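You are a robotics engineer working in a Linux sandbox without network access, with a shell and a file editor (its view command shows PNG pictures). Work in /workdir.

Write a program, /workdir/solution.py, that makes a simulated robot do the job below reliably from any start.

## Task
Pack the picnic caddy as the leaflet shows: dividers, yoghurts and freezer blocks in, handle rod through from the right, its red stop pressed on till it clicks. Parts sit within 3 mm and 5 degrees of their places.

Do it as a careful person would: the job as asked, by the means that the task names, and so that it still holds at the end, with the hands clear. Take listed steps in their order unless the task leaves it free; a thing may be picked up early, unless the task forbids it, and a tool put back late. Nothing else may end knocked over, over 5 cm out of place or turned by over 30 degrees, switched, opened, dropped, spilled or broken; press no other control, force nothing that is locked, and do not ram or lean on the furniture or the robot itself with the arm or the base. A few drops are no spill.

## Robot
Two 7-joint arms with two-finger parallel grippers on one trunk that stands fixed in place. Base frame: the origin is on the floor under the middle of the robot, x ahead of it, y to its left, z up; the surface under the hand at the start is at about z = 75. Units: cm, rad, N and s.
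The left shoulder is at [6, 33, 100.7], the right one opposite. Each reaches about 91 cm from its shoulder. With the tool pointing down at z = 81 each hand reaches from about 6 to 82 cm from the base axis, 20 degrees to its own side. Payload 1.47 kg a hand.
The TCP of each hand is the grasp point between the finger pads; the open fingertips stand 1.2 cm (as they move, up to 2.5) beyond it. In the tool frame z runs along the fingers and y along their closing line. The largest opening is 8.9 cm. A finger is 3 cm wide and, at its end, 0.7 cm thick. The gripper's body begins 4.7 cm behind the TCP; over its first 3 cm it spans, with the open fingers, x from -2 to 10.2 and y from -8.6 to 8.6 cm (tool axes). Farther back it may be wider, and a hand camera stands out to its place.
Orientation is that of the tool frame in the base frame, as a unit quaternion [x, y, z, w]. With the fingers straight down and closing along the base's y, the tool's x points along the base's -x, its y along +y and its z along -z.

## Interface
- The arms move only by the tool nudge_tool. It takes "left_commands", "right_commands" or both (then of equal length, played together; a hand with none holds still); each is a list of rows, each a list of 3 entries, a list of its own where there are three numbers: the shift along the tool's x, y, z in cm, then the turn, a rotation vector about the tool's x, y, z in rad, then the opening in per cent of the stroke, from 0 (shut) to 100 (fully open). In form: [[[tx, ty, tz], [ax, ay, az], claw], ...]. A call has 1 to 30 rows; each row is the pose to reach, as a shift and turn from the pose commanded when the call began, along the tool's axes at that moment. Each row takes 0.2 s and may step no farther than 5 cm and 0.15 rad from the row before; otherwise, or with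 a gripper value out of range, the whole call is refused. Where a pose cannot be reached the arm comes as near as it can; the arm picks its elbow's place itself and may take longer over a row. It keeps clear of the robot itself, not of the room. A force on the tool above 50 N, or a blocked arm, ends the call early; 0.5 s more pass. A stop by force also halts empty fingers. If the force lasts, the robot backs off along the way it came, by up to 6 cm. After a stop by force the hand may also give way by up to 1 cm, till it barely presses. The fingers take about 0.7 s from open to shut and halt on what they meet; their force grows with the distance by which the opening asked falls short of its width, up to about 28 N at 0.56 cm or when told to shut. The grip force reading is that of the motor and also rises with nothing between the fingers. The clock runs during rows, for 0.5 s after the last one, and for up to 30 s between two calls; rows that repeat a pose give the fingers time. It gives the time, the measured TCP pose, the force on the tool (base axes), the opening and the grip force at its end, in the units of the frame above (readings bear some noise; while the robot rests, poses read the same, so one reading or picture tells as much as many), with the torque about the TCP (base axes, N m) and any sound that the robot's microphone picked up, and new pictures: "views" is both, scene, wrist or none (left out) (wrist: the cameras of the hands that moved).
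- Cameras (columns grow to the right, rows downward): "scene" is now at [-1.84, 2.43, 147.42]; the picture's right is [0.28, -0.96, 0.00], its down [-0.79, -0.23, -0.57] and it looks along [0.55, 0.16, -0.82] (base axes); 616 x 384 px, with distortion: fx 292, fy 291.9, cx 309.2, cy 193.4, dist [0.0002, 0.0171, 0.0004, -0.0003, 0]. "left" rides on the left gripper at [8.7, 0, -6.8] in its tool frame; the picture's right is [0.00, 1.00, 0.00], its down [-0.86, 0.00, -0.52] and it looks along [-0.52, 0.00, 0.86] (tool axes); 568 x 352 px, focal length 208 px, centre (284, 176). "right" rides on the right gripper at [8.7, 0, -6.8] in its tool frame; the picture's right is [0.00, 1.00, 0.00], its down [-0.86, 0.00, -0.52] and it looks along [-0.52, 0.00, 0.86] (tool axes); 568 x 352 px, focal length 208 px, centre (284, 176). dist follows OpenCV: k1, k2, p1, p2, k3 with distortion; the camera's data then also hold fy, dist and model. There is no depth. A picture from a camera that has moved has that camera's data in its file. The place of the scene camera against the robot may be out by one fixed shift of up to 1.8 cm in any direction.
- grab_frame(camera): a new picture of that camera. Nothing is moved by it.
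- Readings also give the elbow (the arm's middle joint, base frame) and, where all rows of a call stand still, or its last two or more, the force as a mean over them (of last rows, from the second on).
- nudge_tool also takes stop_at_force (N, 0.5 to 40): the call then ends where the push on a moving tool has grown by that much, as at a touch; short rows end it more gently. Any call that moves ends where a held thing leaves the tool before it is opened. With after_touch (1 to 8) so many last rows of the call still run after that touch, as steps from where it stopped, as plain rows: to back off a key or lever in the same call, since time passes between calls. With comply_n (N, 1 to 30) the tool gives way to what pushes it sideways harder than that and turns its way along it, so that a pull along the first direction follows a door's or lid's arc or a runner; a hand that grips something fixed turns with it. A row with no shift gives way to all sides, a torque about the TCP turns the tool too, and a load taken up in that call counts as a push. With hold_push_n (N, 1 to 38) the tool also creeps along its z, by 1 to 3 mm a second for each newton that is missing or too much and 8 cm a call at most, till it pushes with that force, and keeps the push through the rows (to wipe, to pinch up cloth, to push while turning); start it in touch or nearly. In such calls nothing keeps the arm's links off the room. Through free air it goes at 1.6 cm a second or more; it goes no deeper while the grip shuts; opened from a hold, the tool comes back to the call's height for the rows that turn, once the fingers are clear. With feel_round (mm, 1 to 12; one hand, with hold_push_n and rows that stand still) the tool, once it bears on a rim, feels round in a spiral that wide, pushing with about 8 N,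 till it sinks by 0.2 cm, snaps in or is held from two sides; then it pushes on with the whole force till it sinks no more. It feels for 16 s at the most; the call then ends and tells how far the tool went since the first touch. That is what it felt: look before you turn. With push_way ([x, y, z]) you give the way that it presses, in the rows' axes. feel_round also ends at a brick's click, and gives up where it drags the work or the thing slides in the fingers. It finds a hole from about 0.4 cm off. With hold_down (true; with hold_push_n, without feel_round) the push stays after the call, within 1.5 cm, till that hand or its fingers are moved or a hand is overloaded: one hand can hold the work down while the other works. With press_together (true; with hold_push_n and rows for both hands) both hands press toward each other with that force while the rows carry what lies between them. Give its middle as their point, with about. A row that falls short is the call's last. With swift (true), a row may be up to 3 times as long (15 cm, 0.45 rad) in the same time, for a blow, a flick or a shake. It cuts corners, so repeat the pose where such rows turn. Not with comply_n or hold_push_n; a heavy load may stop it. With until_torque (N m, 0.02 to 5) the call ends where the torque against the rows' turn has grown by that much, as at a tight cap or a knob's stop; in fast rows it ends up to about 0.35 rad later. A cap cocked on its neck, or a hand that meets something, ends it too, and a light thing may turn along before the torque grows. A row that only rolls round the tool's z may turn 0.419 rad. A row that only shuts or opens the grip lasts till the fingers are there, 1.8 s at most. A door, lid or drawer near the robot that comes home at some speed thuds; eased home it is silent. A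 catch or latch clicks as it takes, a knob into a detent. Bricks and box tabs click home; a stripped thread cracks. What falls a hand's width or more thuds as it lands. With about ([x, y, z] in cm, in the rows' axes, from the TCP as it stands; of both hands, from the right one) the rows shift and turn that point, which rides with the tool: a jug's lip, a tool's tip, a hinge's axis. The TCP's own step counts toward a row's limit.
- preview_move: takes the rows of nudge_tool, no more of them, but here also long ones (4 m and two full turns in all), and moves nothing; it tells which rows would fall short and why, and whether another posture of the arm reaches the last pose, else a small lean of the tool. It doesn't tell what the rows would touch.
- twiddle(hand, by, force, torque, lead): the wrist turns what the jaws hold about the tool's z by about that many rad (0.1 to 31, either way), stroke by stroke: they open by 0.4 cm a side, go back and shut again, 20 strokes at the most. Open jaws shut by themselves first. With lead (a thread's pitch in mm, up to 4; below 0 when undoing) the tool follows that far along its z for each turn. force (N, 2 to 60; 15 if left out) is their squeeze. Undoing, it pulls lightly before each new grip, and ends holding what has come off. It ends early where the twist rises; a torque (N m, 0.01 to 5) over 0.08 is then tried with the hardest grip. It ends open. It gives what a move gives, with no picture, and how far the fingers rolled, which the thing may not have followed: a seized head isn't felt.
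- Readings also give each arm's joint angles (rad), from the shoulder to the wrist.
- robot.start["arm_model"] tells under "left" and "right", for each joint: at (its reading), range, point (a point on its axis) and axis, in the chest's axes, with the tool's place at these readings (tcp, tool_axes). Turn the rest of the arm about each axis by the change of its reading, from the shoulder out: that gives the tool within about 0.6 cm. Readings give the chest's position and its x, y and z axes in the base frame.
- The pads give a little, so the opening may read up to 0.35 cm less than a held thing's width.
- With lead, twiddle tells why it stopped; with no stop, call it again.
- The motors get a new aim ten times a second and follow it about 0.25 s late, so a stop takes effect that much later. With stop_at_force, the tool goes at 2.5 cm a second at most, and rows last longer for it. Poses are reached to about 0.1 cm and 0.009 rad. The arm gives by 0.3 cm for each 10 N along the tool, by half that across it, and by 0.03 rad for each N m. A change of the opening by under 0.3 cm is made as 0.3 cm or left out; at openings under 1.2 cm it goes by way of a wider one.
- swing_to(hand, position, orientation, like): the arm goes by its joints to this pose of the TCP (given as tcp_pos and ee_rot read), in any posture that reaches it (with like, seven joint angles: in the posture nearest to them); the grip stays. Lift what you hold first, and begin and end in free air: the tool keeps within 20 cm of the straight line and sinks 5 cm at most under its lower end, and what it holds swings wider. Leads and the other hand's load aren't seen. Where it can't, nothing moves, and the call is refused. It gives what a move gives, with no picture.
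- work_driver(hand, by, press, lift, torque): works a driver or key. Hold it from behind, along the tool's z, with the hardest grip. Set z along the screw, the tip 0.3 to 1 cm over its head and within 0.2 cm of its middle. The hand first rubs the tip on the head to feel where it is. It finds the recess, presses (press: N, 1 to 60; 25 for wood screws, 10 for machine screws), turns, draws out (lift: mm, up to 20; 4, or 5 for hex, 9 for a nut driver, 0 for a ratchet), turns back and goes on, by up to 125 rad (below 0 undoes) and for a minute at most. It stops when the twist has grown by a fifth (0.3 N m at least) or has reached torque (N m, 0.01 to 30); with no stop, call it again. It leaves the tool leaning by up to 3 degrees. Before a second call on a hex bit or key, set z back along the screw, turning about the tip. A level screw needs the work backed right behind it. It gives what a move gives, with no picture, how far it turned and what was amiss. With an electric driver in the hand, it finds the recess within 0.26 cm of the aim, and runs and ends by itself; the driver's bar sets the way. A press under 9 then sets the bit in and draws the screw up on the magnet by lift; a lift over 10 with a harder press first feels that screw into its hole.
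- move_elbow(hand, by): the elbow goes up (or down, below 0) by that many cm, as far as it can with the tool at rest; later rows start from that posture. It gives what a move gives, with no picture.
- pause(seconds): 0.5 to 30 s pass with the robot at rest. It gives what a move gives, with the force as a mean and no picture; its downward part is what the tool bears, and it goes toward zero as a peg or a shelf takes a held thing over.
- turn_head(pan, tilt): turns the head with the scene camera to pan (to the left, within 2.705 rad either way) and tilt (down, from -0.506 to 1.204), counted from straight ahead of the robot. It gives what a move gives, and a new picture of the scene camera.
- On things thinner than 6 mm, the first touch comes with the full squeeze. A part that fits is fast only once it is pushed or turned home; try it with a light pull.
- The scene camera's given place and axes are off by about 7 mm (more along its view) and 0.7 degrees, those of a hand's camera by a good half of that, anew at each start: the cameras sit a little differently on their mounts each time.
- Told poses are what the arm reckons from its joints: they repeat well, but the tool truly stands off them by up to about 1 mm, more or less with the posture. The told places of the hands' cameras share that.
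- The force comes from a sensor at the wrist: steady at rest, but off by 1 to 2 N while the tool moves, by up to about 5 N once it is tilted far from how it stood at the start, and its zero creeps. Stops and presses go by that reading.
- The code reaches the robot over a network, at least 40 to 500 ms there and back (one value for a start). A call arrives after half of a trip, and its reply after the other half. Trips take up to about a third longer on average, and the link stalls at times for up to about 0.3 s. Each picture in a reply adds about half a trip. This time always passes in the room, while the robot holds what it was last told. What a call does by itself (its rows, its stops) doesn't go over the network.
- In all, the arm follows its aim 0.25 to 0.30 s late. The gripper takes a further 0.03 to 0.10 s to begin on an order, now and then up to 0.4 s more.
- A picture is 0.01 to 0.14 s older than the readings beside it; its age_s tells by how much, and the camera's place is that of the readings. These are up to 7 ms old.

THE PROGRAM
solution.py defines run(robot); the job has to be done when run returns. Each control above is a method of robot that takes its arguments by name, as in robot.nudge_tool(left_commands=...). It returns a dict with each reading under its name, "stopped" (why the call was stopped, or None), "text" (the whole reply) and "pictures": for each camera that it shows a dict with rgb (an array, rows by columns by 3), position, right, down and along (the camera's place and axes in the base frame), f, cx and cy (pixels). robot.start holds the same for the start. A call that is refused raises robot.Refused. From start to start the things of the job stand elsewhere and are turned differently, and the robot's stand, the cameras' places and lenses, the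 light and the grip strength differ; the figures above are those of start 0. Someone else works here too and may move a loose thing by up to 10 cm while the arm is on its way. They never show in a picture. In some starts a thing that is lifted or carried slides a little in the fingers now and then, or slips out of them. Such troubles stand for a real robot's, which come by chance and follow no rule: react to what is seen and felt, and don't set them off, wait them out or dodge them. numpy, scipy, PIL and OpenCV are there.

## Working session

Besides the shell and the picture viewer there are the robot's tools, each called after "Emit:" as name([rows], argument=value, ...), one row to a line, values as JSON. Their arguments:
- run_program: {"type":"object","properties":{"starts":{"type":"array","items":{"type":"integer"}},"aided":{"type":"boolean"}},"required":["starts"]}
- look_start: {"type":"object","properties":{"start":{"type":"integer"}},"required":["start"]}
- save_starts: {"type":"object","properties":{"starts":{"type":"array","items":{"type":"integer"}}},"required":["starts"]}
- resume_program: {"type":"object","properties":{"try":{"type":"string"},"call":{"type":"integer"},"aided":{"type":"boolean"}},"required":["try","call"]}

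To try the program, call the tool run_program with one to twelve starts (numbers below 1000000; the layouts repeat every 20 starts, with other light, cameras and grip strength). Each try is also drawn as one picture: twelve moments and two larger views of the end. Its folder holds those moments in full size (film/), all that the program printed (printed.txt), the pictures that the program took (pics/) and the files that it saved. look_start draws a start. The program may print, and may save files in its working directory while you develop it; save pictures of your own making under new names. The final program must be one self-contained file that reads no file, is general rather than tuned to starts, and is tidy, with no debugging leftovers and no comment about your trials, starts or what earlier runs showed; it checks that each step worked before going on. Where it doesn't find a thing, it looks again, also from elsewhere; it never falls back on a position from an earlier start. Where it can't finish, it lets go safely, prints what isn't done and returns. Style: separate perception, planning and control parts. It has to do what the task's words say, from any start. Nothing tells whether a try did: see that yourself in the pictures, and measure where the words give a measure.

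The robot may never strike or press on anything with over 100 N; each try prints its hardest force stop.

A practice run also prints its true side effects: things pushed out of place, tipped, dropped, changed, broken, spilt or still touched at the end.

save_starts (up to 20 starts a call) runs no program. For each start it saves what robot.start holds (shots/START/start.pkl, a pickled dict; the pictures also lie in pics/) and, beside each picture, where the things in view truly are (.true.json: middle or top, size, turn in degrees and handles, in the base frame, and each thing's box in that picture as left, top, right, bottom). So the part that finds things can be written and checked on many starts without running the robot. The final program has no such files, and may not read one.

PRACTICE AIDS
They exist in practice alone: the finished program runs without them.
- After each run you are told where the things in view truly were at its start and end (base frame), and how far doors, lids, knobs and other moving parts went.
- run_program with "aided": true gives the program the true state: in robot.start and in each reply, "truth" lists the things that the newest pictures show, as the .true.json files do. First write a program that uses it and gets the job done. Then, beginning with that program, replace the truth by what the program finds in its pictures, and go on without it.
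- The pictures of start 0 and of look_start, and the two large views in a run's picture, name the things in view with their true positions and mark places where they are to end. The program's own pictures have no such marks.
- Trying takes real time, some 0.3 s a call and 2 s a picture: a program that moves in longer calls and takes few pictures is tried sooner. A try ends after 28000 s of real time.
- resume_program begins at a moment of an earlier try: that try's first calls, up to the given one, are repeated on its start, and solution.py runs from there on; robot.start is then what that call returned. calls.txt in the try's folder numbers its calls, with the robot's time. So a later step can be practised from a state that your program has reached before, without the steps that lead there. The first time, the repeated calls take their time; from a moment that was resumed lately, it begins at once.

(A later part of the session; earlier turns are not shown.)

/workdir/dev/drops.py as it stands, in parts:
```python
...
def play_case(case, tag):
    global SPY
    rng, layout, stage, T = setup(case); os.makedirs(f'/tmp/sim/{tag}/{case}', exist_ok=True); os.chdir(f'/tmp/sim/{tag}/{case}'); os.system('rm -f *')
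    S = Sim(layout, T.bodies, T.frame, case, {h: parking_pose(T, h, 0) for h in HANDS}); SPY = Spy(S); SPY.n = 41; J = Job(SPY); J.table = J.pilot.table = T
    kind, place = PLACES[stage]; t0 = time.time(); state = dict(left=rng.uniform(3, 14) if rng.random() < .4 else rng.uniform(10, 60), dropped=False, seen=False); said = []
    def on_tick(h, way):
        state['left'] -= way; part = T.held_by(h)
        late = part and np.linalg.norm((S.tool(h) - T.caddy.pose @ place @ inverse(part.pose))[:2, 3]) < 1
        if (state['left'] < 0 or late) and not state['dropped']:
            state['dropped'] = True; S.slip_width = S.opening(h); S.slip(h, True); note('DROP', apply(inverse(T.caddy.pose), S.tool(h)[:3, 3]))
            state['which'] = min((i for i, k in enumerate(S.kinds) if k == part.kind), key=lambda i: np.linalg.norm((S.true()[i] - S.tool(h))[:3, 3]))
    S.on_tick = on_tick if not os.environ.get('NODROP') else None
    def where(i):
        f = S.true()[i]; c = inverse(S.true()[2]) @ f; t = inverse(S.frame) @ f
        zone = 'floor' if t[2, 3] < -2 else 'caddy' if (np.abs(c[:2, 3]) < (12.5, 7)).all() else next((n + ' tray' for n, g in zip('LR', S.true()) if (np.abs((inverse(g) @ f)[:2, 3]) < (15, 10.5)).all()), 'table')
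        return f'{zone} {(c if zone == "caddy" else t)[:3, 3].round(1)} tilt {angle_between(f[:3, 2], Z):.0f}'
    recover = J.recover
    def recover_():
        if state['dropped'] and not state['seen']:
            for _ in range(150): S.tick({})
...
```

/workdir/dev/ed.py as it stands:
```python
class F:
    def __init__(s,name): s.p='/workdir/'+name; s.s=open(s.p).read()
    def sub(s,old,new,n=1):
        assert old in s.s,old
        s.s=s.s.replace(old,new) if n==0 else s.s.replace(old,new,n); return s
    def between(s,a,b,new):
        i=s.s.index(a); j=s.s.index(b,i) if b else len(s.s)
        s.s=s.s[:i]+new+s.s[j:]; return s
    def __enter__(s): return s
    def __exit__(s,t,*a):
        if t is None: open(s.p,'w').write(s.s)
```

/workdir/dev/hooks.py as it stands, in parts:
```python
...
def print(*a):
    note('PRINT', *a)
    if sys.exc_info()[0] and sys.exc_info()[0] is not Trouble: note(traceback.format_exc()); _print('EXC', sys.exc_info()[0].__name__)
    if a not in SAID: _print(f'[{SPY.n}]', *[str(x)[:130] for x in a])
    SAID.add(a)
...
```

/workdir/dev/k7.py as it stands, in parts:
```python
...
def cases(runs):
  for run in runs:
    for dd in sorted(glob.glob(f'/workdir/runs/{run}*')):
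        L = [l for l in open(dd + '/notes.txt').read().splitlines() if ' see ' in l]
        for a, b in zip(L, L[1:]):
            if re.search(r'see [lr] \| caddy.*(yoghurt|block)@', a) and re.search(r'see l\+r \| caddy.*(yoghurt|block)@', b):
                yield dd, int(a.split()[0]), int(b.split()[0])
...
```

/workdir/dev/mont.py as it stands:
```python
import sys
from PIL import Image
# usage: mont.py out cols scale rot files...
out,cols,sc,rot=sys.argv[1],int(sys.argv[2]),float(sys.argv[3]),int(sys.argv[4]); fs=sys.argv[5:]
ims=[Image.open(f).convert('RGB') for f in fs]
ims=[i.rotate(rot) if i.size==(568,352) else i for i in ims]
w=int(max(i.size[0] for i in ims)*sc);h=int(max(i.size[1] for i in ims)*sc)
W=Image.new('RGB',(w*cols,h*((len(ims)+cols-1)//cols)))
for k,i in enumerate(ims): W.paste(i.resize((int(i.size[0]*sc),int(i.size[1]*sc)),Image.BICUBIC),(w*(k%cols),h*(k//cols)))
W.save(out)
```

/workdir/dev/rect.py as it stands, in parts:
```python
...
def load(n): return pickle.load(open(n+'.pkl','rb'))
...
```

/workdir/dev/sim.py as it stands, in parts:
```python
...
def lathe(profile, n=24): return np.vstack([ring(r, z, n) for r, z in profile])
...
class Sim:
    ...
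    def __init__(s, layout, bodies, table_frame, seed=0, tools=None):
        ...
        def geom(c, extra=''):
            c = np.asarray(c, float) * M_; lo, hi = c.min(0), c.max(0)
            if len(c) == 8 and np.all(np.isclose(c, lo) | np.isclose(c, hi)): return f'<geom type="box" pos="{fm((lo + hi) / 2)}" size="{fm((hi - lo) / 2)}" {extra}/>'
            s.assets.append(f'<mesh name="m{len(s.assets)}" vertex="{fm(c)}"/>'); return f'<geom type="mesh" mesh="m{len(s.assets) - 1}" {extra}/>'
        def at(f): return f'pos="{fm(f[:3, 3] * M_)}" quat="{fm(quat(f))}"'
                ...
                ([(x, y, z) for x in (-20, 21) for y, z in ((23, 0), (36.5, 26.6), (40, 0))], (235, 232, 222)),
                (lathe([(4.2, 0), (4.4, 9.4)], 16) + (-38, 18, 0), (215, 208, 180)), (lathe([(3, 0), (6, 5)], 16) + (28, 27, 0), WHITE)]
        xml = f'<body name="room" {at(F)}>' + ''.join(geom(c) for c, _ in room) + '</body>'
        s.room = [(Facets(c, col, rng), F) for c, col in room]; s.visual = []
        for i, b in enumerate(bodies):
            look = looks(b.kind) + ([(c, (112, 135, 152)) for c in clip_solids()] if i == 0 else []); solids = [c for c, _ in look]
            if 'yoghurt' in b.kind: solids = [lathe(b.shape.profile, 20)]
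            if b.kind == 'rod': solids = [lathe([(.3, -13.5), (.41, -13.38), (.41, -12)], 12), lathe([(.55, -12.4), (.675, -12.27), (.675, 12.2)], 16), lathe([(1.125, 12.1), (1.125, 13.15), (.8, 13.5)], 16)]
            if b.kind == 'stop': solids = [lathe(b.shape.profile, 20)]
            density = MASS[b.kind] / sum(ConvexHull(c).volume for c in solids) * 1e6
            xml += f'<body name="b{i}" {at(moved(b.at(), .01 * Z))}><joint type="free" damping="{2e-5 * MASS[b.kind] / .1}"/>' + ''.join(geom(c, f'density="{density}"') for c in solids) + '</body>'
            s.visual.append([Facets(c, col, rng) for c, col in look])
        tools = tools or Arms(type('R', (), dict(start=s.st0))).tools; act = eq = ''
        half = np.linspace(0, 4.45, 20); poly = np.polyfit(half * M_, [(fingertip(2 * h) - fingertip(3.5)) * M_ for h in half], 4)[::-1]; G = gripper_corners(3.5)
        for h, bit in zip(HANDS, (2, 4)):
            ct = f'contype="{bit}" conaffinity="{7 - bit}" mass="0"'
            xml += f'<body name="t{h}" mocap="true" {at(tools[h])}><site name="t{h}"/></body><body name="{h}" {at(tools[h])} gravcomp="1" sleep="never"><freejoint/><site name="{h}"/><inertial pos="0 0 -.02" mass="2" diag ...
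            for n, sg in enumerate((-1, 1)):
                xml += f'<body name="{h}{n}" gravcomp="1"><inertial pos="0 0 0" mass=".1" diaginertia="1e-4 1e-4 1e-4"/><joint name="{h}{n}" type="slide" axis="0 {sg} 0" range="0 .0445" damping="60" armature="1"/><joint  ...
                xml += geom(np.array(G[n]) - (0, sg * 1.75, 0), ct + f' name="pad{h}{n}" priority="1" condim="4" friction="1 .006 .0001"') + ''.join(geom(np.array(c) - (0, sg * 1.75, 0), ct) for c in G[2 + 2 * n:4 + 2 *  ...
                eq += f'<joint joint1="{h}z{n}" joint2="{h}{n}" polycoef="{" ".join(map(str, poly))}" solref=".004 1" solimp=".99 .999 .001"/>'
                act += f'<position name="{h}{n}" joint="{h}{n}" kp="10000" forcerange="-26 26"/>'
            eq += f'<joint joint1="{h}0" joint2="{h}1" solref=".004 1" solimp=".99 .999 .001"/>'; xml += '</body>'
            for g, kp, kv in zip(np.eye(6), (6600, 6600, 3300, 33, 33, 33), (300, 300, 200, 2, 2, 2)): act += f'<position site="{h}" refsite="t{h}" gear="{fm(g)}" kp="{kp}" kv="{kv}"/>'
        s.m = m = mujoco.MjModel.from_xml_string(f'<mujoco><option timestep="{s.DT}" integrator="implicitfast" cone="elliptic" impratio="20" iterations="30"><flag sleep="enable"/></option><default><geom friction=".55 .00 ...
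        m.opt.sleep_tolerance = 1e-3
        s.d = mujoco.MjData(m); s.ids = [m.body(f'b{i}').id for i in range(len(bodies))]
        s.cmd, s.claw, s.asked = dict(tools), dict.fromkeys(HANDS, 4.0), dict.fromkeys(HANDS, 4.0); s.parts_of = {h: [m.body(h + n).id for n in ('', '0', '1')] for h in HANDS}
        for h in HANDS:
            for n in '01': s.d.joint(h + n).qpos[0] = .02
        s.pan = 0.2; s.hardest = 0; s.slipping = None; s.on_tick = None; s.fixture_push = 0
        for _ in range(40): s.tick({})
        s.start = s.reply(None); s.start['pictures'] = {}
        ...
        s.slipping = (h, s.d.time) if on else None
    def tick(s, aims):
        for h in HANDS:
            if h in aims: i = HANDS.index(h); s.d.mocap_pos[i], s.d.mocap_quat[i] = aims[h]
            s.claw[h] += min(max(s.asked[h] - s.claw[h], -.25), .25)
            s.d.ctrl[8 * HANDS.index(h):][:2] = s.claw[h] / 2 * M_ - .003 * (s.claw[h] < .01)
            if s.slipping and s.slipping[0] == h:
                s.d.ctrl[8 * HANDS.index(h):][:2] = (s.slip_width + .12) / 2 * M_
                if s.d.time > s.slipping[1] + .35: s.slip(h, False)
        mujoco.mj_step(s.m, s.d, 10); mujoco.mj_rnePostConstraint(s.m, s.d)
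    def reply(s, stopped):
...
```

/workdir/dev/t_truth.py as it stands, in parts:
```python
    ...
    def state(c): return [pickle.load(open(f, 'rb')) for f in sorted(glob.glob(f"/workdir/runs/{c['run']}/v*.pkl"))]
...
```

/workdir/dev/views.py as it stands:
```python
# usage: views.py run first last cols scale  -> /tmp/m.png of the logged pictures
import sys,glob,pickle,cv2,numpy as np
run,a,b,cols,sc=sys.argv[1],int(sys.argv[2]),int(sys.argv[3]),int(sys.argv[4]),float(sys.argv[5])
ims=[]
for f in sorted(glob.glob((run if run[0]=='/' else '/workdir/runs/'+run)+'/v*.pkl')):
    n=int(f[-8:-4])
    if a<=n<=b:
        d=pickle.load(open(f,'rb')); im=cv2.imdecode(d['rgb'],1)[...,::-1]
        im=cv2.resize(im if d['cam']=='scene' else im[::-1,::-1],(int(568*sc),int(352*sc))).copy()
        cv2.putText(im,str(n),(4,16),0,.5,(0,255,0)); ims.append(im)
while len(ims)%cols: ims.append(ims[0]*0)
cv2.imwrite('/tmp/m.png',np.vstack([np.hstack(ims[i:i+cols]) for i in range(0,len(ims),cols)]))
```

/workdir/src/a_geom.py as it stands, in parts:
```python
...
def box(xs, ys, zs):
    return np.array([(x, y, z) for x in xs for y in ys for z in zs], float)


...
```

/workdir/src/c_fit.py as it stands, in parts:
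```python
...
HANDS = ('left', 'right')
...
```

View /tmp/m.png

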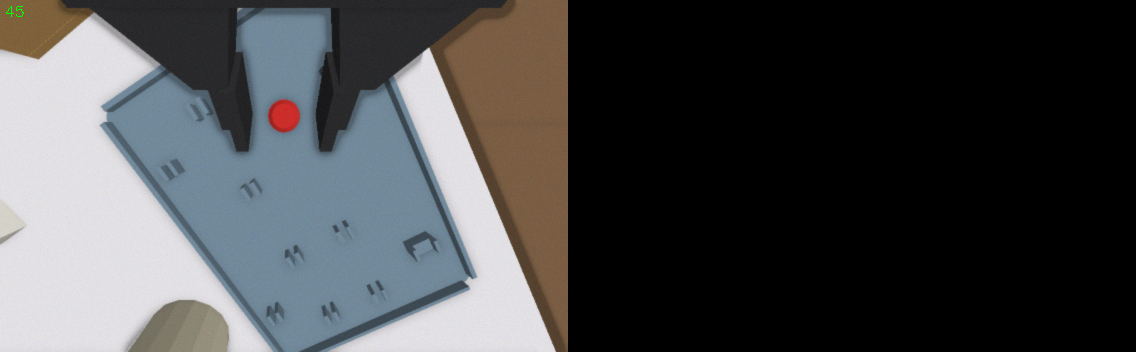

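```bash
cd /workdir; sed -i 's/iterations="30">/iterations="30" noslip_iterations="3">/' dev/sim.py; export OMP_NUM_THREADS=1 OPENBLAS_NUM_THREADS=1; NODROP=1 timeout 500 python dev/drops.py t 13 14 30 31 1 2 4 6 8 9 10 11 12 16;  grep -v "   !" /tmp/sim/t/13/notes.txt | head -8 | cut -c1-220
```

```text
13 ok L17 s12 rod | False | troubles 0 calls 62 F5 11s 
14 ok L3 s12 rod | False | troubles 0 calls 60 F6 12s 
30 FAIL L2 s12 rod | False | troubles 8 calls 111 F2 22s ['rod']
31 ok L10 s12 rod | False | troubles 0 calls 61 F5 12s 
1 ok L9 s1 short divider | False | troubles 0 calls 26 F5 5s 
2 ok L16 s2 short divider | False | troubles 0 calls 26 F5 5s 
4 FAIL L14 s3 long divider | False | troubles 1 calls 192 F8 51s ['long divider']
6 ok L8 s5 freezer block | False | troubles 0 calls 16 F3 2s 
8 ok L14 s7 grape yoghurt | False | troubles 0 calls 16 F3 4s 
9 ok L8 s8 grape yoghurt | False | troubles 0 calls 16 F3 3s 
10 ok L15 s9 orange yoghurt | False | troubles 0 calls 17 F3 6s 
11 ok L2 s10 orange yoghurt | False | troubles 0 calls 16 F3 17s 
12 ok L12 s11 orange yoghurt | False | troubles 0 calls 26 F3 8s 
16 ok L10 s13 stop | False | troubles 0 calls 17 F0 3s 
41 0 STEP thread the rod
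41 0   plan rod 1.43 left [30.2 36.9 77. ] tool z [ 0.  0. -1.] grip [-1.35  0.   -4.5 ] yaw -89 open 3.05 0.2s
46 10   see l | rod s1.00 d0.01/0.1 err[-0.    0.01  0.01] tilt 90
48 13   feel left 7 False short [-0.01  0.   -0.  ] [0. 0. 0.]
49 14   grip left rod asked 0 got 1.23 0
56 25   see l+r | rod@l s0.92 d1.73/0.0 err[ 0.01 -0.11 -0.05] tilt 91
58 27   feel right 7 False short [-0. -0.  0.] [0. 0. 0.]
59 28   grip right rod asked 0 got 1.29 0
```

```bash
cd /workdir; grep -v "   !" /tmp/sim/t/30/notes.txt | head -12 | cut -c1-220;  grep -v "   !" /tmp/sim/t/4/notes.txt | head -22 | cut -c1-220; grep -h "grip .* asked" runs/058_start3007/notes.txt | awk '{print $5,$6,$(NF-3),$(NF-1),$NF}' | sort -u
```

```text
41 0 STEP thread the rod
41 0   plan rod 0.64 left [45.9 42.  77. ] tool z [ 0.  0. -1.] grip [-1.35  0.   -4.5 ] yaw -93 open 3.05 0.1s
46 10   see l | rod s1.00 d0.02/0.1 err[-0.01  0.01  0.01] tilt 90
48 13   feel left 7 False short [-0.  0.  0.] [0. 0. 0.]
49 14   grip left rod asked 0 got 1.23 0
56 25   see l+r | rod@l s0.86 d0.08/0.2 err[ 0.06 -1.53  0.06] tilt 90
58 28   feel right 7 False short [ 0.01 -0.   -0.  ] [0. 0. 0.]
60 29 PRINT thread the rod: the rod is not between the fingers
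60 29 RECOVER
63 29   see s+l+r | caddy s0.95 d0.03/0.1 err[-0.02 -0.02  0.02] tilt 0
63 29   see s+l+r
68 33   see l+r | rod@l s0.68 d0.12/1.9 err[ 0.21 -5.53  0.03] tilt 101
41 0 STEP put in the long divider
41 0   plan long divider 0.0 left [40.9 37.7 77.8] tool z [ 0.  0. -1.] grip [2.84 0.   1.81] yaw -87 open 2.2 0.1s
46 9   see l | long divider s1.00 d0.03/0.0 err[ 0.01 -0.03  0.01] tilt 0
48 12   feel left 7 False short [-0.  0.  0.] [0. 0. 0.]
49 13   grip left long divider asked 0 got 0.48 0
56 28   see l+r | caddy s0.99 d0.05/0.0 err[-0.   -0.04  0.03] tilt 0 | long divider@l s0.98 d0.13/0.6 err[-0.02 -0.11  0.01] tilt 0
57 32   feel left 6 False short [-0.  0. -0.] [ 0.   0.  -0.3]
59 32   see l+r | caddy s0.99 d0.01/0.1 err[-0.01 -0.04  0.04] tilt 0 | long divider@l s1.00 d0.01/0.1 err[-0.02 -0.11  0.02] tilt 1
60 33   feel left 6 False short [-0.01 -0.01  0.  ] [ 0.   0.  -0.3]
62 33   see l+r | caddy s1.00 d0.01/0.0 err[-0.01 -0.04  0.04] tilt 0 | long divider@l s1.00 d0.05/0.3 err[-0.05 -0.11  0.07] tilt 1
63 35   feel left 3 True short [0.   0.   0.59] [-0.  -0.   0.1]
66 36   see l+r | caddy s0.98 d0.01/0.0 err[-0.01 -0.03  0.05] tilt 0 | long divider@l s1.00 d0.02/0.1 err[-0.06 -0.13  0.08] tilt 1
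69 36   see l+r | caddy s0.96 d0.00/0.0 err[-0.01 -0.03  0.05] tilt 0 | long divider@l s1.00 d0.01/0.1 err[-0.06 -0.14  0.08] tilt 1
70 38   feel left 3 True short [0.01 0.02 0.63] [0.  0.  0.1]
73 39   see l+r | caddy s0.96 d0.00/0.0 err[-0.01 -0.03  0.05] tilt 0 | long divider@l s1.00 d0.02/0.1 err[-0.05 -0.16  0.09] tilt 1
76 39   see l+r | caddy s0.98 d0.01/0.0 err[-0.01 -0.04  0.05] tilt 0 | long divider@l s1.00 d0.02/0.1 err[-0.05 -0.17  0.08] tilt 1
79 40   see l+r | caddy s0.96 d0.05/0.2 err[-0.01 -0.03  0.05] tilt 0 | long divider@l s1.00 d0.02/0.1 err[-0.05 -0.19  0.1 ] tilt 1
81 44   feel left 3 False short [-0.01  0.    0.02] [ 0.  -3.   1.2]
82 46   feel left 5 True short [0.   0.03 2.84] [-0.   0.   0.3]
85 48   see l+r | caddy s0.98 d0.08/0.1 err[-0.01 -0.02  0.05] tilt 0 | long divider@l s0.96 d0.01/0.1 err[-0.06 -0.2   0.1 ] tilt 1
88 49   see l+r | caddy s0.97 d0.00/0.0 err[-0.01 -0.02  0.04] tilt 0 | long divider@l s0.97 d0.03/0.1 err[-0.06 -0.23  0.1 ] tilt 1
89 50   feel left 3 True short [0.01 0.02 0.65] [ 0.  -0.   0.1]
freezer block 0 1.77 27.5
freezer block 0 4.4 27.5
freezer block 0 4.4 27.9
freezer block 0 4.4 28.0
grape yoghurt 3.85 4.19 10.0
grape yoghurt 3.85 4.19 10.5
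grape yoghurt 4.15 4.37 6.1
grape yoghurt 4.15 4.4 9.2
grape yoghurt 4.15 4.43 7.0
grape yoghurt 4.15 4.43 7.2
long divider 0 0.47 27.0
orange yoghurt 4.32 4.65 18.2
orange yoghurt 4.32 4.65 18.5
orange yoghurt 4.32 4.68 16.6
rod asked 0 1.36 27.3
rod asked 0 1.36 27.9
rod asked 0 1.36 28.2
short divider 0 0.47 25.9
short divider 0 0.47 26.1
short divider 0 0.47 26.4
short divider 0 0.47 26.8
stop asked 0 2.29 27.8
```

```bash
cd /workdir; python - <<'E'
import sys; sys.path.insert(0,'dev')
from ed import F
with F('dev/sim.py') as f:
    f.sub("""        mujoco.mj_step(s.m, s.d, 10)""","""        s.steady()
        mujoco.mj_step(s.m, s.d, 10)""")
    f.sub("""    def tick(s, aims):""","""    def steady(s):
        '''A light thing between two pads gets more inertia, so that the solver holds it still.'''
        pairs = s.m.geom_bodyid[s.d.contact.geom]; gripped = set()
        for h in HANDS: gripped |= set.intersection(*[set(pairs[(pairs == f).any(1)].ravel()) for f in s.parts_of[h][1:]]) if not (s.slipping and s.slipping[0] == h) else set()
        if not hasattr(s, 'w0'): s.w0, s.gripped = s.m.body_invweight0.copy(), set()
        for i in (gripped ^ s.gripped) & set(s.ids):
            extra = np.array([.3, 4e-4]) * (i in gripped); a = s.m.body_dofadr[i]
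            s.m.dof_armature[a:a + 6] = np.repeat(extra, 3); s.m.dof_M0[a:a + 6] = np.r_[[s.m.body_mass[i]] * 3, s.m.body_inertia[i]] + np.repeat(extra, 3); s.m.body_invweight0[i] = 1 / (1 / s.w0[i] + extra)
        s.gripped = gripped
    def tick(s, aims):""")
E
export OMP_NUM_THREADS=1 OPENBLAS_NUM_THREADS=1; NODROP=1 timeout 500 python dev/drops.py t 13 14 30 31 4 20 21 3 37 38 47 48;  grep "see" /tmp/sim/t/30/notes.txt | head -8 | cut -c1-220
```

```text
13 ok L17 s12 rod | False | troubles 0 calls 62 F6 15s 
14 ok L3 s12 rod | False | troubles 0 calls 60 F6 11s 
30 ok L2 s12 rod | False | troubles 1 calls 77 F5 20s 
31 ok L10 s12 rod | False | troubles 0 calls 61 F5 11s 
4 ok L14 s3 long divider | False | troubles 0 calls 170 F8 43s 
20 ok L17 s3 long divider | False | troubles 1 calls 216 F11 48s 
21 ok L6 s3 long divider | False | troubles 0 calls 52 F5 10s 
3 ok L16 s3 long divider | False | troubles 0 calls 25 F5 5s 
37 ok L3 s3 long divider | False | troubles 0 calls 25 F5 5s 
38 ok L4 s3 long divider | False | troubles 0 calls 25 F5 5s 
47 ok L1 s12 rod | False | troubles 0 calls 60 F6 13s 
48 ok L2 s12 rod | False | troubles 0 calls 59 F6 12s 
46 10   see l | rod s1.00 d0.02/0.1 err[-0.01  0.01  0.01] tilt 90
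56 25   see l+r | rod@l s0.90 d0.11/0.6 err[ 0.04 -1.2  -0.11] tilt 90
63 29   see s+l+r | caddy s0.96 d0.04/0.1 err[-0.01 -0.03  0.03] tilt 0
63 29   see s+l+r
68 33   see l+r | rod@l s0.98 d1.27/0.3 err[ 0.    0.07 -0.19] tilt 91
83 56   see l+l+l+l | caddy s1.00 d0.03/0.0 err[ 0.   -0.    0.03] tilt 0
83 56   see l+l+l+l | grape yoghurt s0.96 d0.02/0.1 err[-0.01 -0.01  0.02] tilt 0 | grape yoghurt s0.95 d0.01/0.0 err[-0.01  0.    0.02] tilt 0 | grape yoghurt s0.96 d0.02/0.0 err[-0.01  0.01  0.03] tilt 0 | freezer bloc
86 58   see l+r | caddy s1.00 d0.02/0.1 err[-0.   -0.02  0.03] tilt 0 | rod@r s0.93 d0.24/0.6 err[-0.04  0.01  0.03] tilt 90
```

```bash
cd /workdir; python - <<'E'
import sys; sys.path.insert(0,'dev')
from ed import F
with F('dev/sim.py') as f:
    f.sub("""            if b.kind == 'stop': solids =""","""            if 'divider' in b.kind: solids = [box((c[:, 0].min() + .09, c[:, 0].max() - .09), (-.23, .23), (c[:, 2].min(), c[:, 2].max())) for c in solids]
            if b.kind == 'rod': solids[1] = lathe([(.675, -12.3), (.675, 12.2)], 17); solids.append(lathe([(.5, -12.4), (.65, -12.25), (.65, -11.6)], 16))
            if b.kind == 'stop': solids =""")
    f.sub("""            s.assets.append(f'<mesh""","""            if len(c) == 34: return f'<geom type="capsule" fromto="0 0 -.1165 0 0 .12" size=".00675" {extra}/>'
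            s.assets.append(f'<mesh""")
E
export OMP_NUM_THREADS=1 OPENBLAS_NUM_THREADS=1; NODROP=1 timeout 500 python dev/drops.py t 13 30 4 20 21;  grep "see" /tmp/sim/t/30/notes.txt | head -3 | cut -c1-220
cat > dev/batch.sh <<'E'
# usage: batch.sh tag cases...
export OMP_NUM_THREADS=1 OPENBLAS_NUM_THREADS=1
tag=$1; shift; mkdir -p /tmp/sim/$tag; rm -rf /tmp/sim/$tag/src; cp -r /workdir/src /tmp/sim/$tag/src; export SRC=/tmp/sim/$tag/src/
echo "$@" | tr ' ' '\n' | xargs -P2 -n1 python /workdir/dev/drops.py $tag > /tmp/sim/$tag/out.txt 2>&1
awk '{print $2}' /tmp/sim/$tag/out.txt | sort | uniq -c | tr '\n' ' '
E
(bash dev/batch.sh a $(seq 0 101) > /tmp/a.done &) ; sleep 420; sort -n /tmp/sim/a/out.txt
```

```text
13 ok L17 s12 rod | False | troubles 0 calls 62 F6 24s 
30 ok L2 s12 rod | False | troubles 0 calls 59 F5 23s 
4 ok L14 s3 long divider | False | troubles 0 calls 27 F5 5s 
20 ok L17 s3 long divider | False | troubles 0 calls 27 F5 5s 
21 ok L6 s3 long divider | False | troubles 0 calls 30 F5 6s 
46 10   see l | rod s1.00 d0.02/0.1 err[-0.01  0.01  0.01] tilt 90
56 25   see l+r | rod@l s0.98 d0.07/0.0 err[ 0.   -0.01  0.07] tilt 90
68 45   see l+r | caddy s1.00 d0.03/0.1 err[-0.01 -0.02  0.02] tilt 0 | rod@r s0.94 d0.08/0.1 err[ 0.   -0.   -0.02] tilt 90
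0 ok L17 s0 short divider | L tray [-38.2   3.2   2.8] tilt 0 | troubles 1 calls 50 F5 9s 
1 ok L9 s1 short divider | L tray [-37.5   3.2   2.8] tilt 0 | troubles 1 calls 48 F5 9s 
2 ok L16 s2 short divider | L tray [-38.9  -1.8   2.8] tilt 0 | troubles 1 calls 49 F5 10s 
3 ok L16 s3 long divider | L tray [-31.5   8.    2.8] tilt 0 | troubles 1 calls 46 F5 11s 
4 ok L14 s3 long divider | L tray [-31.    8.    2.8] tilt 0 | troubles 1 calls 47 F5 13s 
5 ok L13 s4 freezer block | table [50.7  1.9  2.2] tilt 90 | troubles 1 calls 71 F3 21s 
6 ok L8 s5 freezer block | R tray [40.3  4.8  5.3] tilt 0 | troubles 1 calls 37 F3 7s 
7 ok L18 s6 grape yoghurt | R tray [20.5  4.6  5.3] tilt 0 | troubles 1 calls 41 F3 10s 
8 ok L14 s7 grape yoghurt | table [11.7 21.4  2.2] tilt 89 | troubles 7 calls 196 F9 169s 
9 ok L8 s8 grape yoghurt | R tray [35.1  4.8  5.3] tilt 0 | troubles 1 calls 37 F3 8s 
10 ok L15 s9 orange yoghurt | R tray [20.2 -4.5  5.3] tilt 0 | troubles 1 calls 41 F3 15s 
11 ok L2 s10 orange yoghurt | R tray [29.  -2.3  2.7] tilt 88 | troubles 1 calls 77 F4 56s 
12 ok L12 s11 orange yoghurt | caddy [ 8.3 -2.7  5.6] tilt 0 | troubles 1 calls 45 F4 52s 
14 ok L3 s12 rod | table [ -3.1 -11.8   0.9] tilt 89 | troubles 1 calls 82 F6 42s 
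15 ok L18 s13 stop | False | troubles 0 calls 17 F1 3s 
16 ok L10 s13 stop | L tray [-25.7  -1.8   1.3] tilt 0 | troubles 1 calls 39 F1 7s 
17 ok L14 s0 short divider | L tray [-38.2   2.9   2.8] tilt 0 | troubles 1 calls 48 F5 11s 
18 FAIL L17 s1 short divider | table [-13.3   1.5   2.2] tilt 30 | troubles 3 calls 137 F8 76s ['short divider']
19 ok L11 s2 short divider | L tray [-21.6  -3.8   2.4] tilt 90 | troubles 1 calls 62 F5 21s 
```

```bash
cd /workdir; pkill xargs; pkill -f drops.py; python - <<'E'
import sys; sys.path.insert(0,'dev')
from ed import F
with F('dev/drops.py') as f:
    f.sub("[:2, 3]) < 1\n","[:2, 3]) < (1 if kind != 'stop' else 5)\n")
    f.sub("""    S.on_tick = on_tick if""","""            S.kick = S.ids[state['which']], np.r_[rng.normal(0, .05, 2), 0, rng.normal(0, 1.2, 3)]
    S.on_tick = on_tick if""")
    f.sub("rng.uniform(10, 60)","rng.uniform(10, 38 if kind == 'stop' else 60)")
    f.sub("> 420:","> 240:")
with F('dev/sim.py') as f:
    f.sub("""                if s.d.time > s.slipping[1] + .35""","""                if s.kick and s.d.time > s.slipping[1] + .09: s.d.qvel[s.m.body_dofadr[s.kick[0]]:][:6] += s.kick[1]; s.kick = None
                if s.d.time > s.slipping[1] + .35""")
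E
(bash dev/batch.sh a $(seq 0 118) > /tmp/a.done &) ; sleep 570; sort -n /tmp/sim/a/out.txt
```

```text
0 ok L17 s0 short divider | L tray [-38.1   3.2   2.8] tilt 0 | troubles 1 calls 50 F5 10s 
1 ok L9 s1 short divider | L tray [-37.8   3.1   2.8] tilt 0 | troubles 1 calls 48 F5 10s 
2 ok L16 s2 short divider | L tray [-38.9  -1.8   2.8] tilt 0 | troubles 1 calls 49 F5 10s 
3 ok L16 s3 long divider | table [-31.5  11.4   1.1] tilt 111 | troubles 1 calls 64 F5 32s 
4 ok L14 s3 long divider | L tray [-31.2   8.4   2.8] tilt 0 | troubles 1 calls 47 F5 10s 
5 ok L13 s4 freezer block | R tray [45.2 -1.   3.4] tilt 82 | troubles 1 calls 71 F3 17s 
6 ok L8 s5 freezer block | R tray [37.1 -2.1  2.6] tilt 90 | troubles 1 calls 184 F3 66s 
7 ok L18 s6 grape yoghurt | R tray [25.8  8.2  2.9] tilt 80 | troubles 2 calls 105 F3 42s 
8 ok L14 s7 grape yoghurt | caddy [4.9 4.6 7.6] tilt 77 | troubles 1 calls 55 F3 29s 
9 ok L8 s8 grape yoghurt | R tray [32.1 -1.3  2.6] tilt 89 | troubles 1 calls 131 F5 69s 
10 FLOOR L15 s9 orange yoghurt | floor [ 27.  -34.5 -72.7] tilt 88 FLOOR | troubles 0 calls 9 F1 4s ['orange yoghurt']
11 FLOOR L2 s10 orange yoghurt | floor [ 13.2  -3.8 -72.7] tilt 88 FLOOR | troubles 0 calls 8 F1 17s ['orange yoghurt']
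12 ok L12 s11 orange yoghurt | caddy [ 8.6 -3.   5.6] tilt 0 | troubles 1 calls 31 F2 11s 
13 ok L17 s12 rod | table [ -2.8 -11.1   0.9] tilt 89 | troubles 1 calls 91 F6 45s 
14 FLOOR L3 s12 rod | floor [-17.9 -26.  -74.1] tilt 89 FLOOR | troubles 0 calls 9 F1 1s ['rod']
15 FAIL L18 s13 stop | table [-14.9  -5.9   1.1] tilt 90 | troubles 3 calls 76 F1 17s ['stop']
16 ok L10 s13 stop | L tray [-25.2  -1.9   1.3] tilt 0 | troubles 1 calls 39 F1 7s 
17 ok L14 s0 short divider | L tray [-38.1   2.6   3.6] tilt 8 | troubles 1 calls 48 F5 12s 
18 FAIL L17 s1 short divider | table [-12.9   2.5   2.2] tilt 27 | troubles 9 calls 121 F16 91s ['short divider']
19 ok L11 s2 short divider | L tray [-22.1  -3.5   2.5] tilt 55 | troubles 2 calls 121 F5 91s 
20 FAIL L17 s3 long divider | caddy [0.  0.3 5.5] tilt 0 | troubles 1 calls 23 F1 6s ['long divider']
21 FAIL L6 s3 long divider | L tray [-31.    8.1   2.8] tilt 0 | troubles 1 calls 22 F0 5s ['long divider']
22 ok L15 s4 freezer block | table [38.9 11.1  3.3] tilt 103 | troubles 1 calls 70 F3 19s 
23 FLOOR L0 s5 freezer block | table [13.3 -4.1  2.8] tilt 100 FLOOR | troubles 0 calls 8 F2 1s ['freezer block']
24 ok L7 s6 grape yoghurt | caddy [-8.9  2.2  5.7] tilt 4 | troubles 1 calls 35 F3 8s 
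25 ok L10 s7 grape yoghurt | R tray [28.8  4.   2.6] tilt 89 | troubles 1 calls 67 F3 25s 
26 ok L17 s8 grape yoghurt | caddy [8.8 3.1 5.8] tilt 7 | troubles 3 calls 59 F5 22s 
27 ok L0 s9 orange yoghurt | table [12.8 -4.   2.7] tilt 94 | troubles 2 calls 122 F7 81s 
28 ok L13 s10 orange yoghurt | R tray [24.   4.   2.7] tilt 88 | troubles 2 calls 98 F3 95s 
29 ok L18 s11 orange yoghurt | R tray [29.6  2.5  2.7] tilt 88 | troubles 1 calls 58 F5 35s 
30 ok L2 s12 rod | table [-12.2  -1.3   1.7] tilt 92 | troubles 1 calls 88 F5 42s 
31 FLOOR L10 s12 rod | floor [-14.6 -41.6 -74.1] tilt 89 FLOOR | troubles 0 calls 10 F1 1s ['rod']
32 FAIL L17 s13 stop | L tray [-23.9   1.9   1.5] tilt 90 | troubles 1 calls 40 F1 9s ['stop']
33 FAIL L17 s13 stop | table [-14.6  -4.1   1.1] tilt 90 | troubles 3 calls 80 F8 18s ['stop']
34 FAIL L1 s0 short divider | L tray [-27.3   6.    2. ] tilt 55 | troubles 2 calls 142 F5 61s ['short divider']
35 ok L2 s1 short divider | L tray [-39.3   3.7   2.8] tilt 0 | troubles 1 calls 50 F5 10s 
36 ok L7 s2 short divider | caddy [ 3.1 -0.4  6. ] tilt 23 | troubles 1 calls 49 F5 17s 
37 FAIL L3 s3 long divider | L tray [-30.7   8.    2.8] tilt 0 | troubles 1 calls 21 F0 4s ['long divider']
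38 FAIL L4 s3 long divider | table [-13.4  10.1   1.1] tilt 91 | troubles 8 calls 84 F4 34s ['long divider']
```

```bash
cd /workdir; cat > dev/sn.sh <<'E'
# usage: sn.sh tag case [pattern]
grep -v "   !" /tmp/sim/$1/$2/notes.txt | sed -n '/LIES/,$p' | grep "${3:-LIES\|PRINT\|plan\|FORGET\|rest\|drawing\|handover}" | awk '{k=$0; sub(/[0-9.]+s$/,"",k); if (k!=p) print; p=k}' | cut -c1-${W:-170}
E
for c in 21 20 34 38 18 32 15; do echo "== $c"; bash dev/sn.sh a $c | head -14; done; python dev/mont.py /tmp/m.png 4 1 0 $(for c in 20 34 38 18 32 15 33; do echo /tmp/sim/a/$c/drop.png; done) /tmp/sim/a/32/end.png
```

```text
== 21
51 16 LIES L tray [-31.    8.1   2.8] tilt 0
51 16 FORGET long divider [50.71 30.74 95.  ]
63 34   rest long divider in caddy [0.  0.  3.1] [0. 0. 1.] 0.76
== 20
52 20 LIES caddy [0.  0.3 5.5] tilt 0
52 20 FORGET long divider [43.31  5.86 95.01]
64 40   rest long divider in caddy [0.  0.  3.1] [0. 0. 1.] 0.78
== 34
50 16 LIES L tray [-27.3   6.    2. ] tilt 55
50 16 FORGET short divider [43.91 45.1  95.  ]
62 35   rest short divider  [45.06 46.52 77.1 ] [0.77 0.   0.64] 0.96
62 35   plan short divider 0.7 left [37.57 57.19 77.82] tool z [ 0.  0. -1.] grip [0.   0.   1.81] yaw -90 open 2.2 0.1s
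85 77   rest short divider in caddy [-5.68  0.    3.1 ] [0. 0. 1.] 0.98
89 79   plan short divider 0.27 left [42.06 42.39 77.83] tool z [ 0.01 -0.   -1.  ] grip [0.   0.   1.81] yaw -90 open 2.2 0.1s
111 115   rest short divider in caddy [0.  0.  3.1] [0. 0. 1.] 0.98
115 118   plan short divider 10.62 left [45.06 46.52 77.1 ] tool z [ 0.64 -0.   -0.77] grip [3.9  2.19 0.  ] yaw -90 open 6.5 7.4s
115 118   plan long divider 2.84 left [47.76 49.74 77.85] tool z [-0.01 -0.77 -0.64] grip [-11.21   0.     2.3 ] yaw -90 open 2.2 0.8s
115 118   drawing short divider 13.88 left [45.06 46.52 79.68] [5.91 6.79 0.  ] 0.8s
131 154   rest long divider  [33.79 19.36 77.41] [ 0.01 -0.    1.  ] 0.64
133 157 PRINT put in the short divider: room had to be made round the short divider
137 158 FORGET long divider [33.79 19.36 77.41]
137 158 FORGET short divider [45.06 46.52 77.1 ]
== 38
50 16 LIES table [-13.4  10.1   1.1] tilt 91
50 16 FORGET long divider [59.75 32.71 95.  ]
62 34   rest long divider  [63.94 36.94 76.21] [-0.79 -0.62 -0.03] 0.99
62 34   plan long divider 2.0 left [63.94 36.94 76.21] tool z [-0.02  0.08 -1.  ] grip [ 2.84 -1.14  0.  ] yaw 128 open 6.5 1.2s
71 54   handover 2.62 [-0.66 -0.29  0.69] [-3.15  0.    1.78] [ 0.21 -0.   -0.98] 0.5s
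85 79 PRINT put in the long divider: the right hand fell short by 2.4 cm (out of reach)
91 83 PRINT put in the long divider: the right hand fell short by 2.3 cm (out of reach)
97 86 PRINT put in the long divider: the right hand fell short by 2.3 cm (out of reach)
103 90 PRINT put in the long divider: the right hand fell short by 2.3 cm (out of reach)
109 94 PRINT put in the long divider: the right hand fell short by 2.3 cm (out of reach)
115 97 PRINT put in the long divider: the right hand fell short by 2.3 cm (out of reach)
121 101 PRINT put in the long divider: the right hand fell short by 2.3 cm (out of reach)
== 18
51 18 LIES table [-12.9   2.5   2.2] tilt 27
51 18 FORGET short divider [42.48 16.87 95.01]
63 37   rest short divider  [40.45 19.37 78.35] [-0.14 -0.46  0.88] 0.71
63 37   plan short divider 0.2 left [35.42 44.39 77.81] tool z [ 0. -0. -1.] grip [0.   0.   1.81] yaw -89 open 2.2 0.1s
87 81   rest short divider in caddy [0.  0.  3.1] [0. 0. 1.] 0.98
91 84   plan short divider 11.76 left [40.45 19.37 78.35] tool z [ 0.17 -0.77 -0.61] grip [2.   1.66 0.35] yaw 178 open 6.5 6.7s
91 84   drawing short divider inf 0.3s
98 98 PRINT put in the short divider: the fingers met something on their way to the short divider
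102 100 FORGET short divider [39.97 20.54 78.34]
111 119   rest short divider  [40.42 19.25 77.35] [ 0.01 -0.46  0.89] 0.98
111 119   plan short divider 15.53 left [40.42 19.25 77.35] tool z [-0.01  0.46 -0.89] grip [-2.2   0.    3.01] yaw 2 open 2.2 6.5s
111 119   drawing short divider inf 0.3s
116 134 PRINT put in the short divider: the left hand fell short by 2.7 cm (the force on the tool changed by as much as was asked)
120 136   plan short divider 15.54 left [40.36 19.2  77.34] tool z [-0.01  0.46 -0.89] grip [-2.2   0.    3.01] yaw 2 open 2.2 6.5s
== 32
51 21 LIES L tray [-23.9   1.9   1.5] tilt 90
51 21 FORGET stop [42.11 23.28 94.94]
63 39   rest stop  [39.38 30.33 76.33] [ 0. -0.  1.] 0.65
63 39   plan stop 0.45 left [39.38 30.33 76.33] tool z [ 0.45  0.54 -0.71] grip [-0.48 -0.57  2.4 ] yaw -130 open 4.0 0.1s
== 15
50 20 LIES table [-14.9  -5.9   1.1] tilt 90
50 20 FORGET stop [53.47 32.3  94.71]
62 39   rest stop  [42.59 31.46 75.93] [ 0. -0.  1.] 0.72
62 39   plan stop 0.64 left [42.59 31.46 75.93] tool z [ 0.12 -0.7  -0.71] grip [-0.13  0.73  2.4 ] yaw 100 open 4.0 0.4s
66 49 PRINT stop: the stop is not where it was
70 51 FORGET stop [42.59 31.46 75.93]
78 66   rest stop  [42.62 31.46 75.92] [ 0. -0.  1.] 0.75
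78 66   plan stop 0.66 left [42.62 31.46 75.92] tool z [ 0.12 -0.7  -0.71] grip [-0.13  0.73  2.4 ] yaw 100 open 4.0 0.3s
88 86 PRINT stop: the stop is not between the fingers
92 88 FORGET stop [42.58 31.34 75.92]
100 103   rest stop  [42.5  31.44 75.92] [0. 0. 1.] 0.76
100 103   plan stop 0.64 left [42.5  31.44 75.92] tool z [ 0.24  0.66 -0.71] grip [-0.25 -0.7   2.4 ] yaw -110 open 4.0 0.3s
```

View /tmp/m.png

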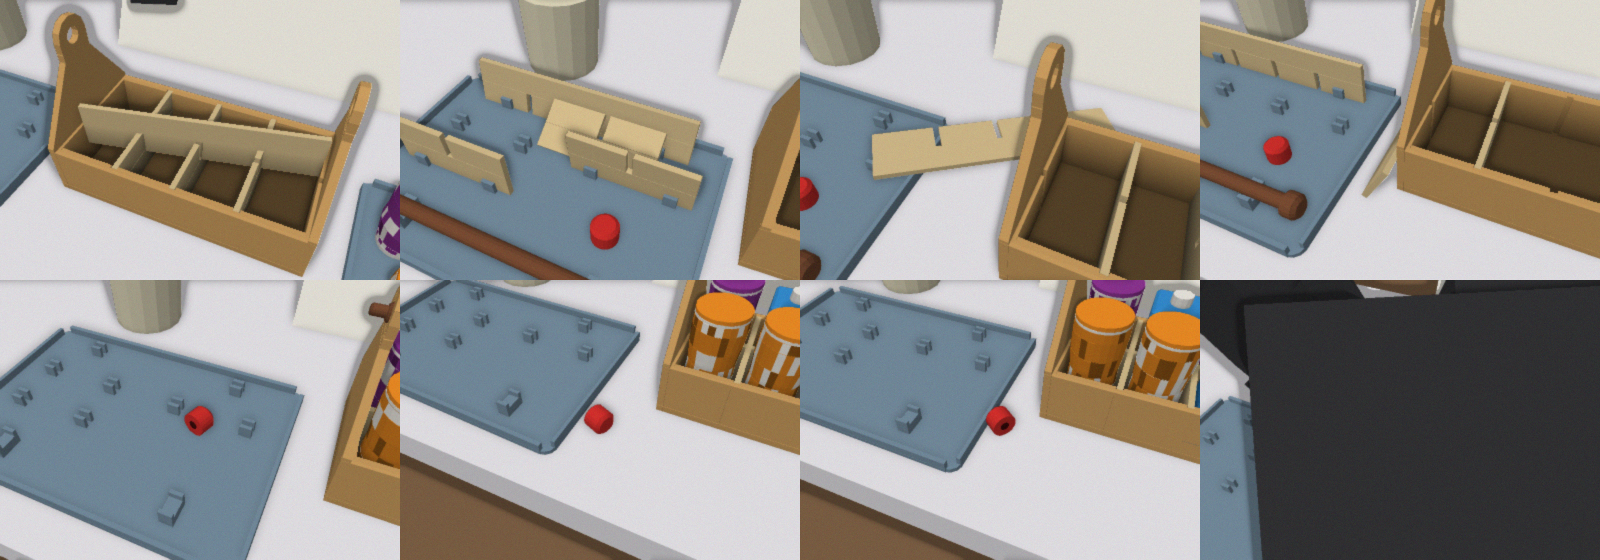

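```bash
cd /workdir; python dev/views.py 058_start3000 90 98 2 1.2; grep -v "   !" runs/058_start3000/notes.txt | sed -n '/DROP/,$p' | head -12 | cut -c1-200; python - <<'E'
import pickle,glob
for f in sorted(glob.glob('/workdir/runs/058_start3000/v009*.pkl'))[:2]:
    d=pickle.load(open(f,'rb')); print([(t['name'],t['centre'],t['yaw'],t['tilt']) for t in d['truth'] if 'short' in t['name'] or 'picnic' in t['name']])
E
```

```text
82 188 DROP short divider 23 28 [-3.67 -0.21 21.79]
84 192 PRINT put in the short divider: the short divider slipped out of the left hand
84 192 RECOVER
84 192 FORGET short divider [44.12 18.03 95.07]
88 193   see s+l+r | caddy s0.97 d0.01/0.0 err[-0.04 -0.05  0.14] tilt 0
88 193   see s+l+r | orange yoghurt s0.96 d0.03/0.0 err[-0.03 -0.08  0.05] tilt 0 | orange yoghurt s0.94 d0.05/0.1 err[-0.02 -0.1   0.05] tilt 0 | grape yoghurt s0.85 d0.01/0.0 err[-0.04 -0.04  0.02] 
98 219   see l+l+l+l | caddy s0.97 d0.03/0.1 err[-0.06 -0.02  0.15] tilt 0
98 219   see l+l+l+l | orange yoghurt s0.94 d0.03/0.1 err[-0.07 -0.08  0.05] tilt 0 | orange yoghurt s0.97 d0.09/0.0 err[-0.08 -0.04  0.05] tilt 0 | grape yoghurt s0.88 d0.05/0.0 err[-0.06  0.    0.03
106 240   see l+l+l+l | caddy s0.97 d0.01/0.0 err[-0.06 -0.03  0.15] tilt 0
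106 240   see l+l+l+l | orange yoghurt s0.99 d0.03/0.2 err[-0.08 -0.11  0.05] tilt 0 | orange yoghurt s0.96 d0.03/0.0 err[-0.11 -0.06  0.05] tilt 0 | grape yoghurt s0.86 d0.04/0.0 err[-0.08 -0.04  0.0
114 262   see l+l+l+l | caddy s0.96 d0.08/0.1 err[-0.03 -0.1   0.12] tilt 0
114 262   see l+l+l+l | long divider s0.96 d0.18/0.1 err[-0.02 -0.02  0.03] tilt 0 | short divider s0.93 d0.15/0.4 err[-0.07  0.02  0.02] tilt 0 | rod s0.97 d0.20/0.1 err[-0.08 -0.13  0.06] tilt 90 | 
[('wooden picnic caddy', [44.1, 18.1, 82.8], -91.0, 0), ('short divider', [43.0, 13.9, 75.9], 82.0, 90), ('short divider', [44.2, 23.8, 78.1], -1.0, 0), ('short divider', [37.7, 58.4, 77.8], -90.0, 0)]
[('wooden picnic caddy', [44.1, 18.1, 82.8], -91.0, 0), ('short divider', [43.0, 13.9, 75.9], 82.0, 90), ('short divider', [44.2, 23.8, 78.1], -1.0, 0), ('short divider', [37.7, 58.4, 77.8], -90.0, 0)]
```

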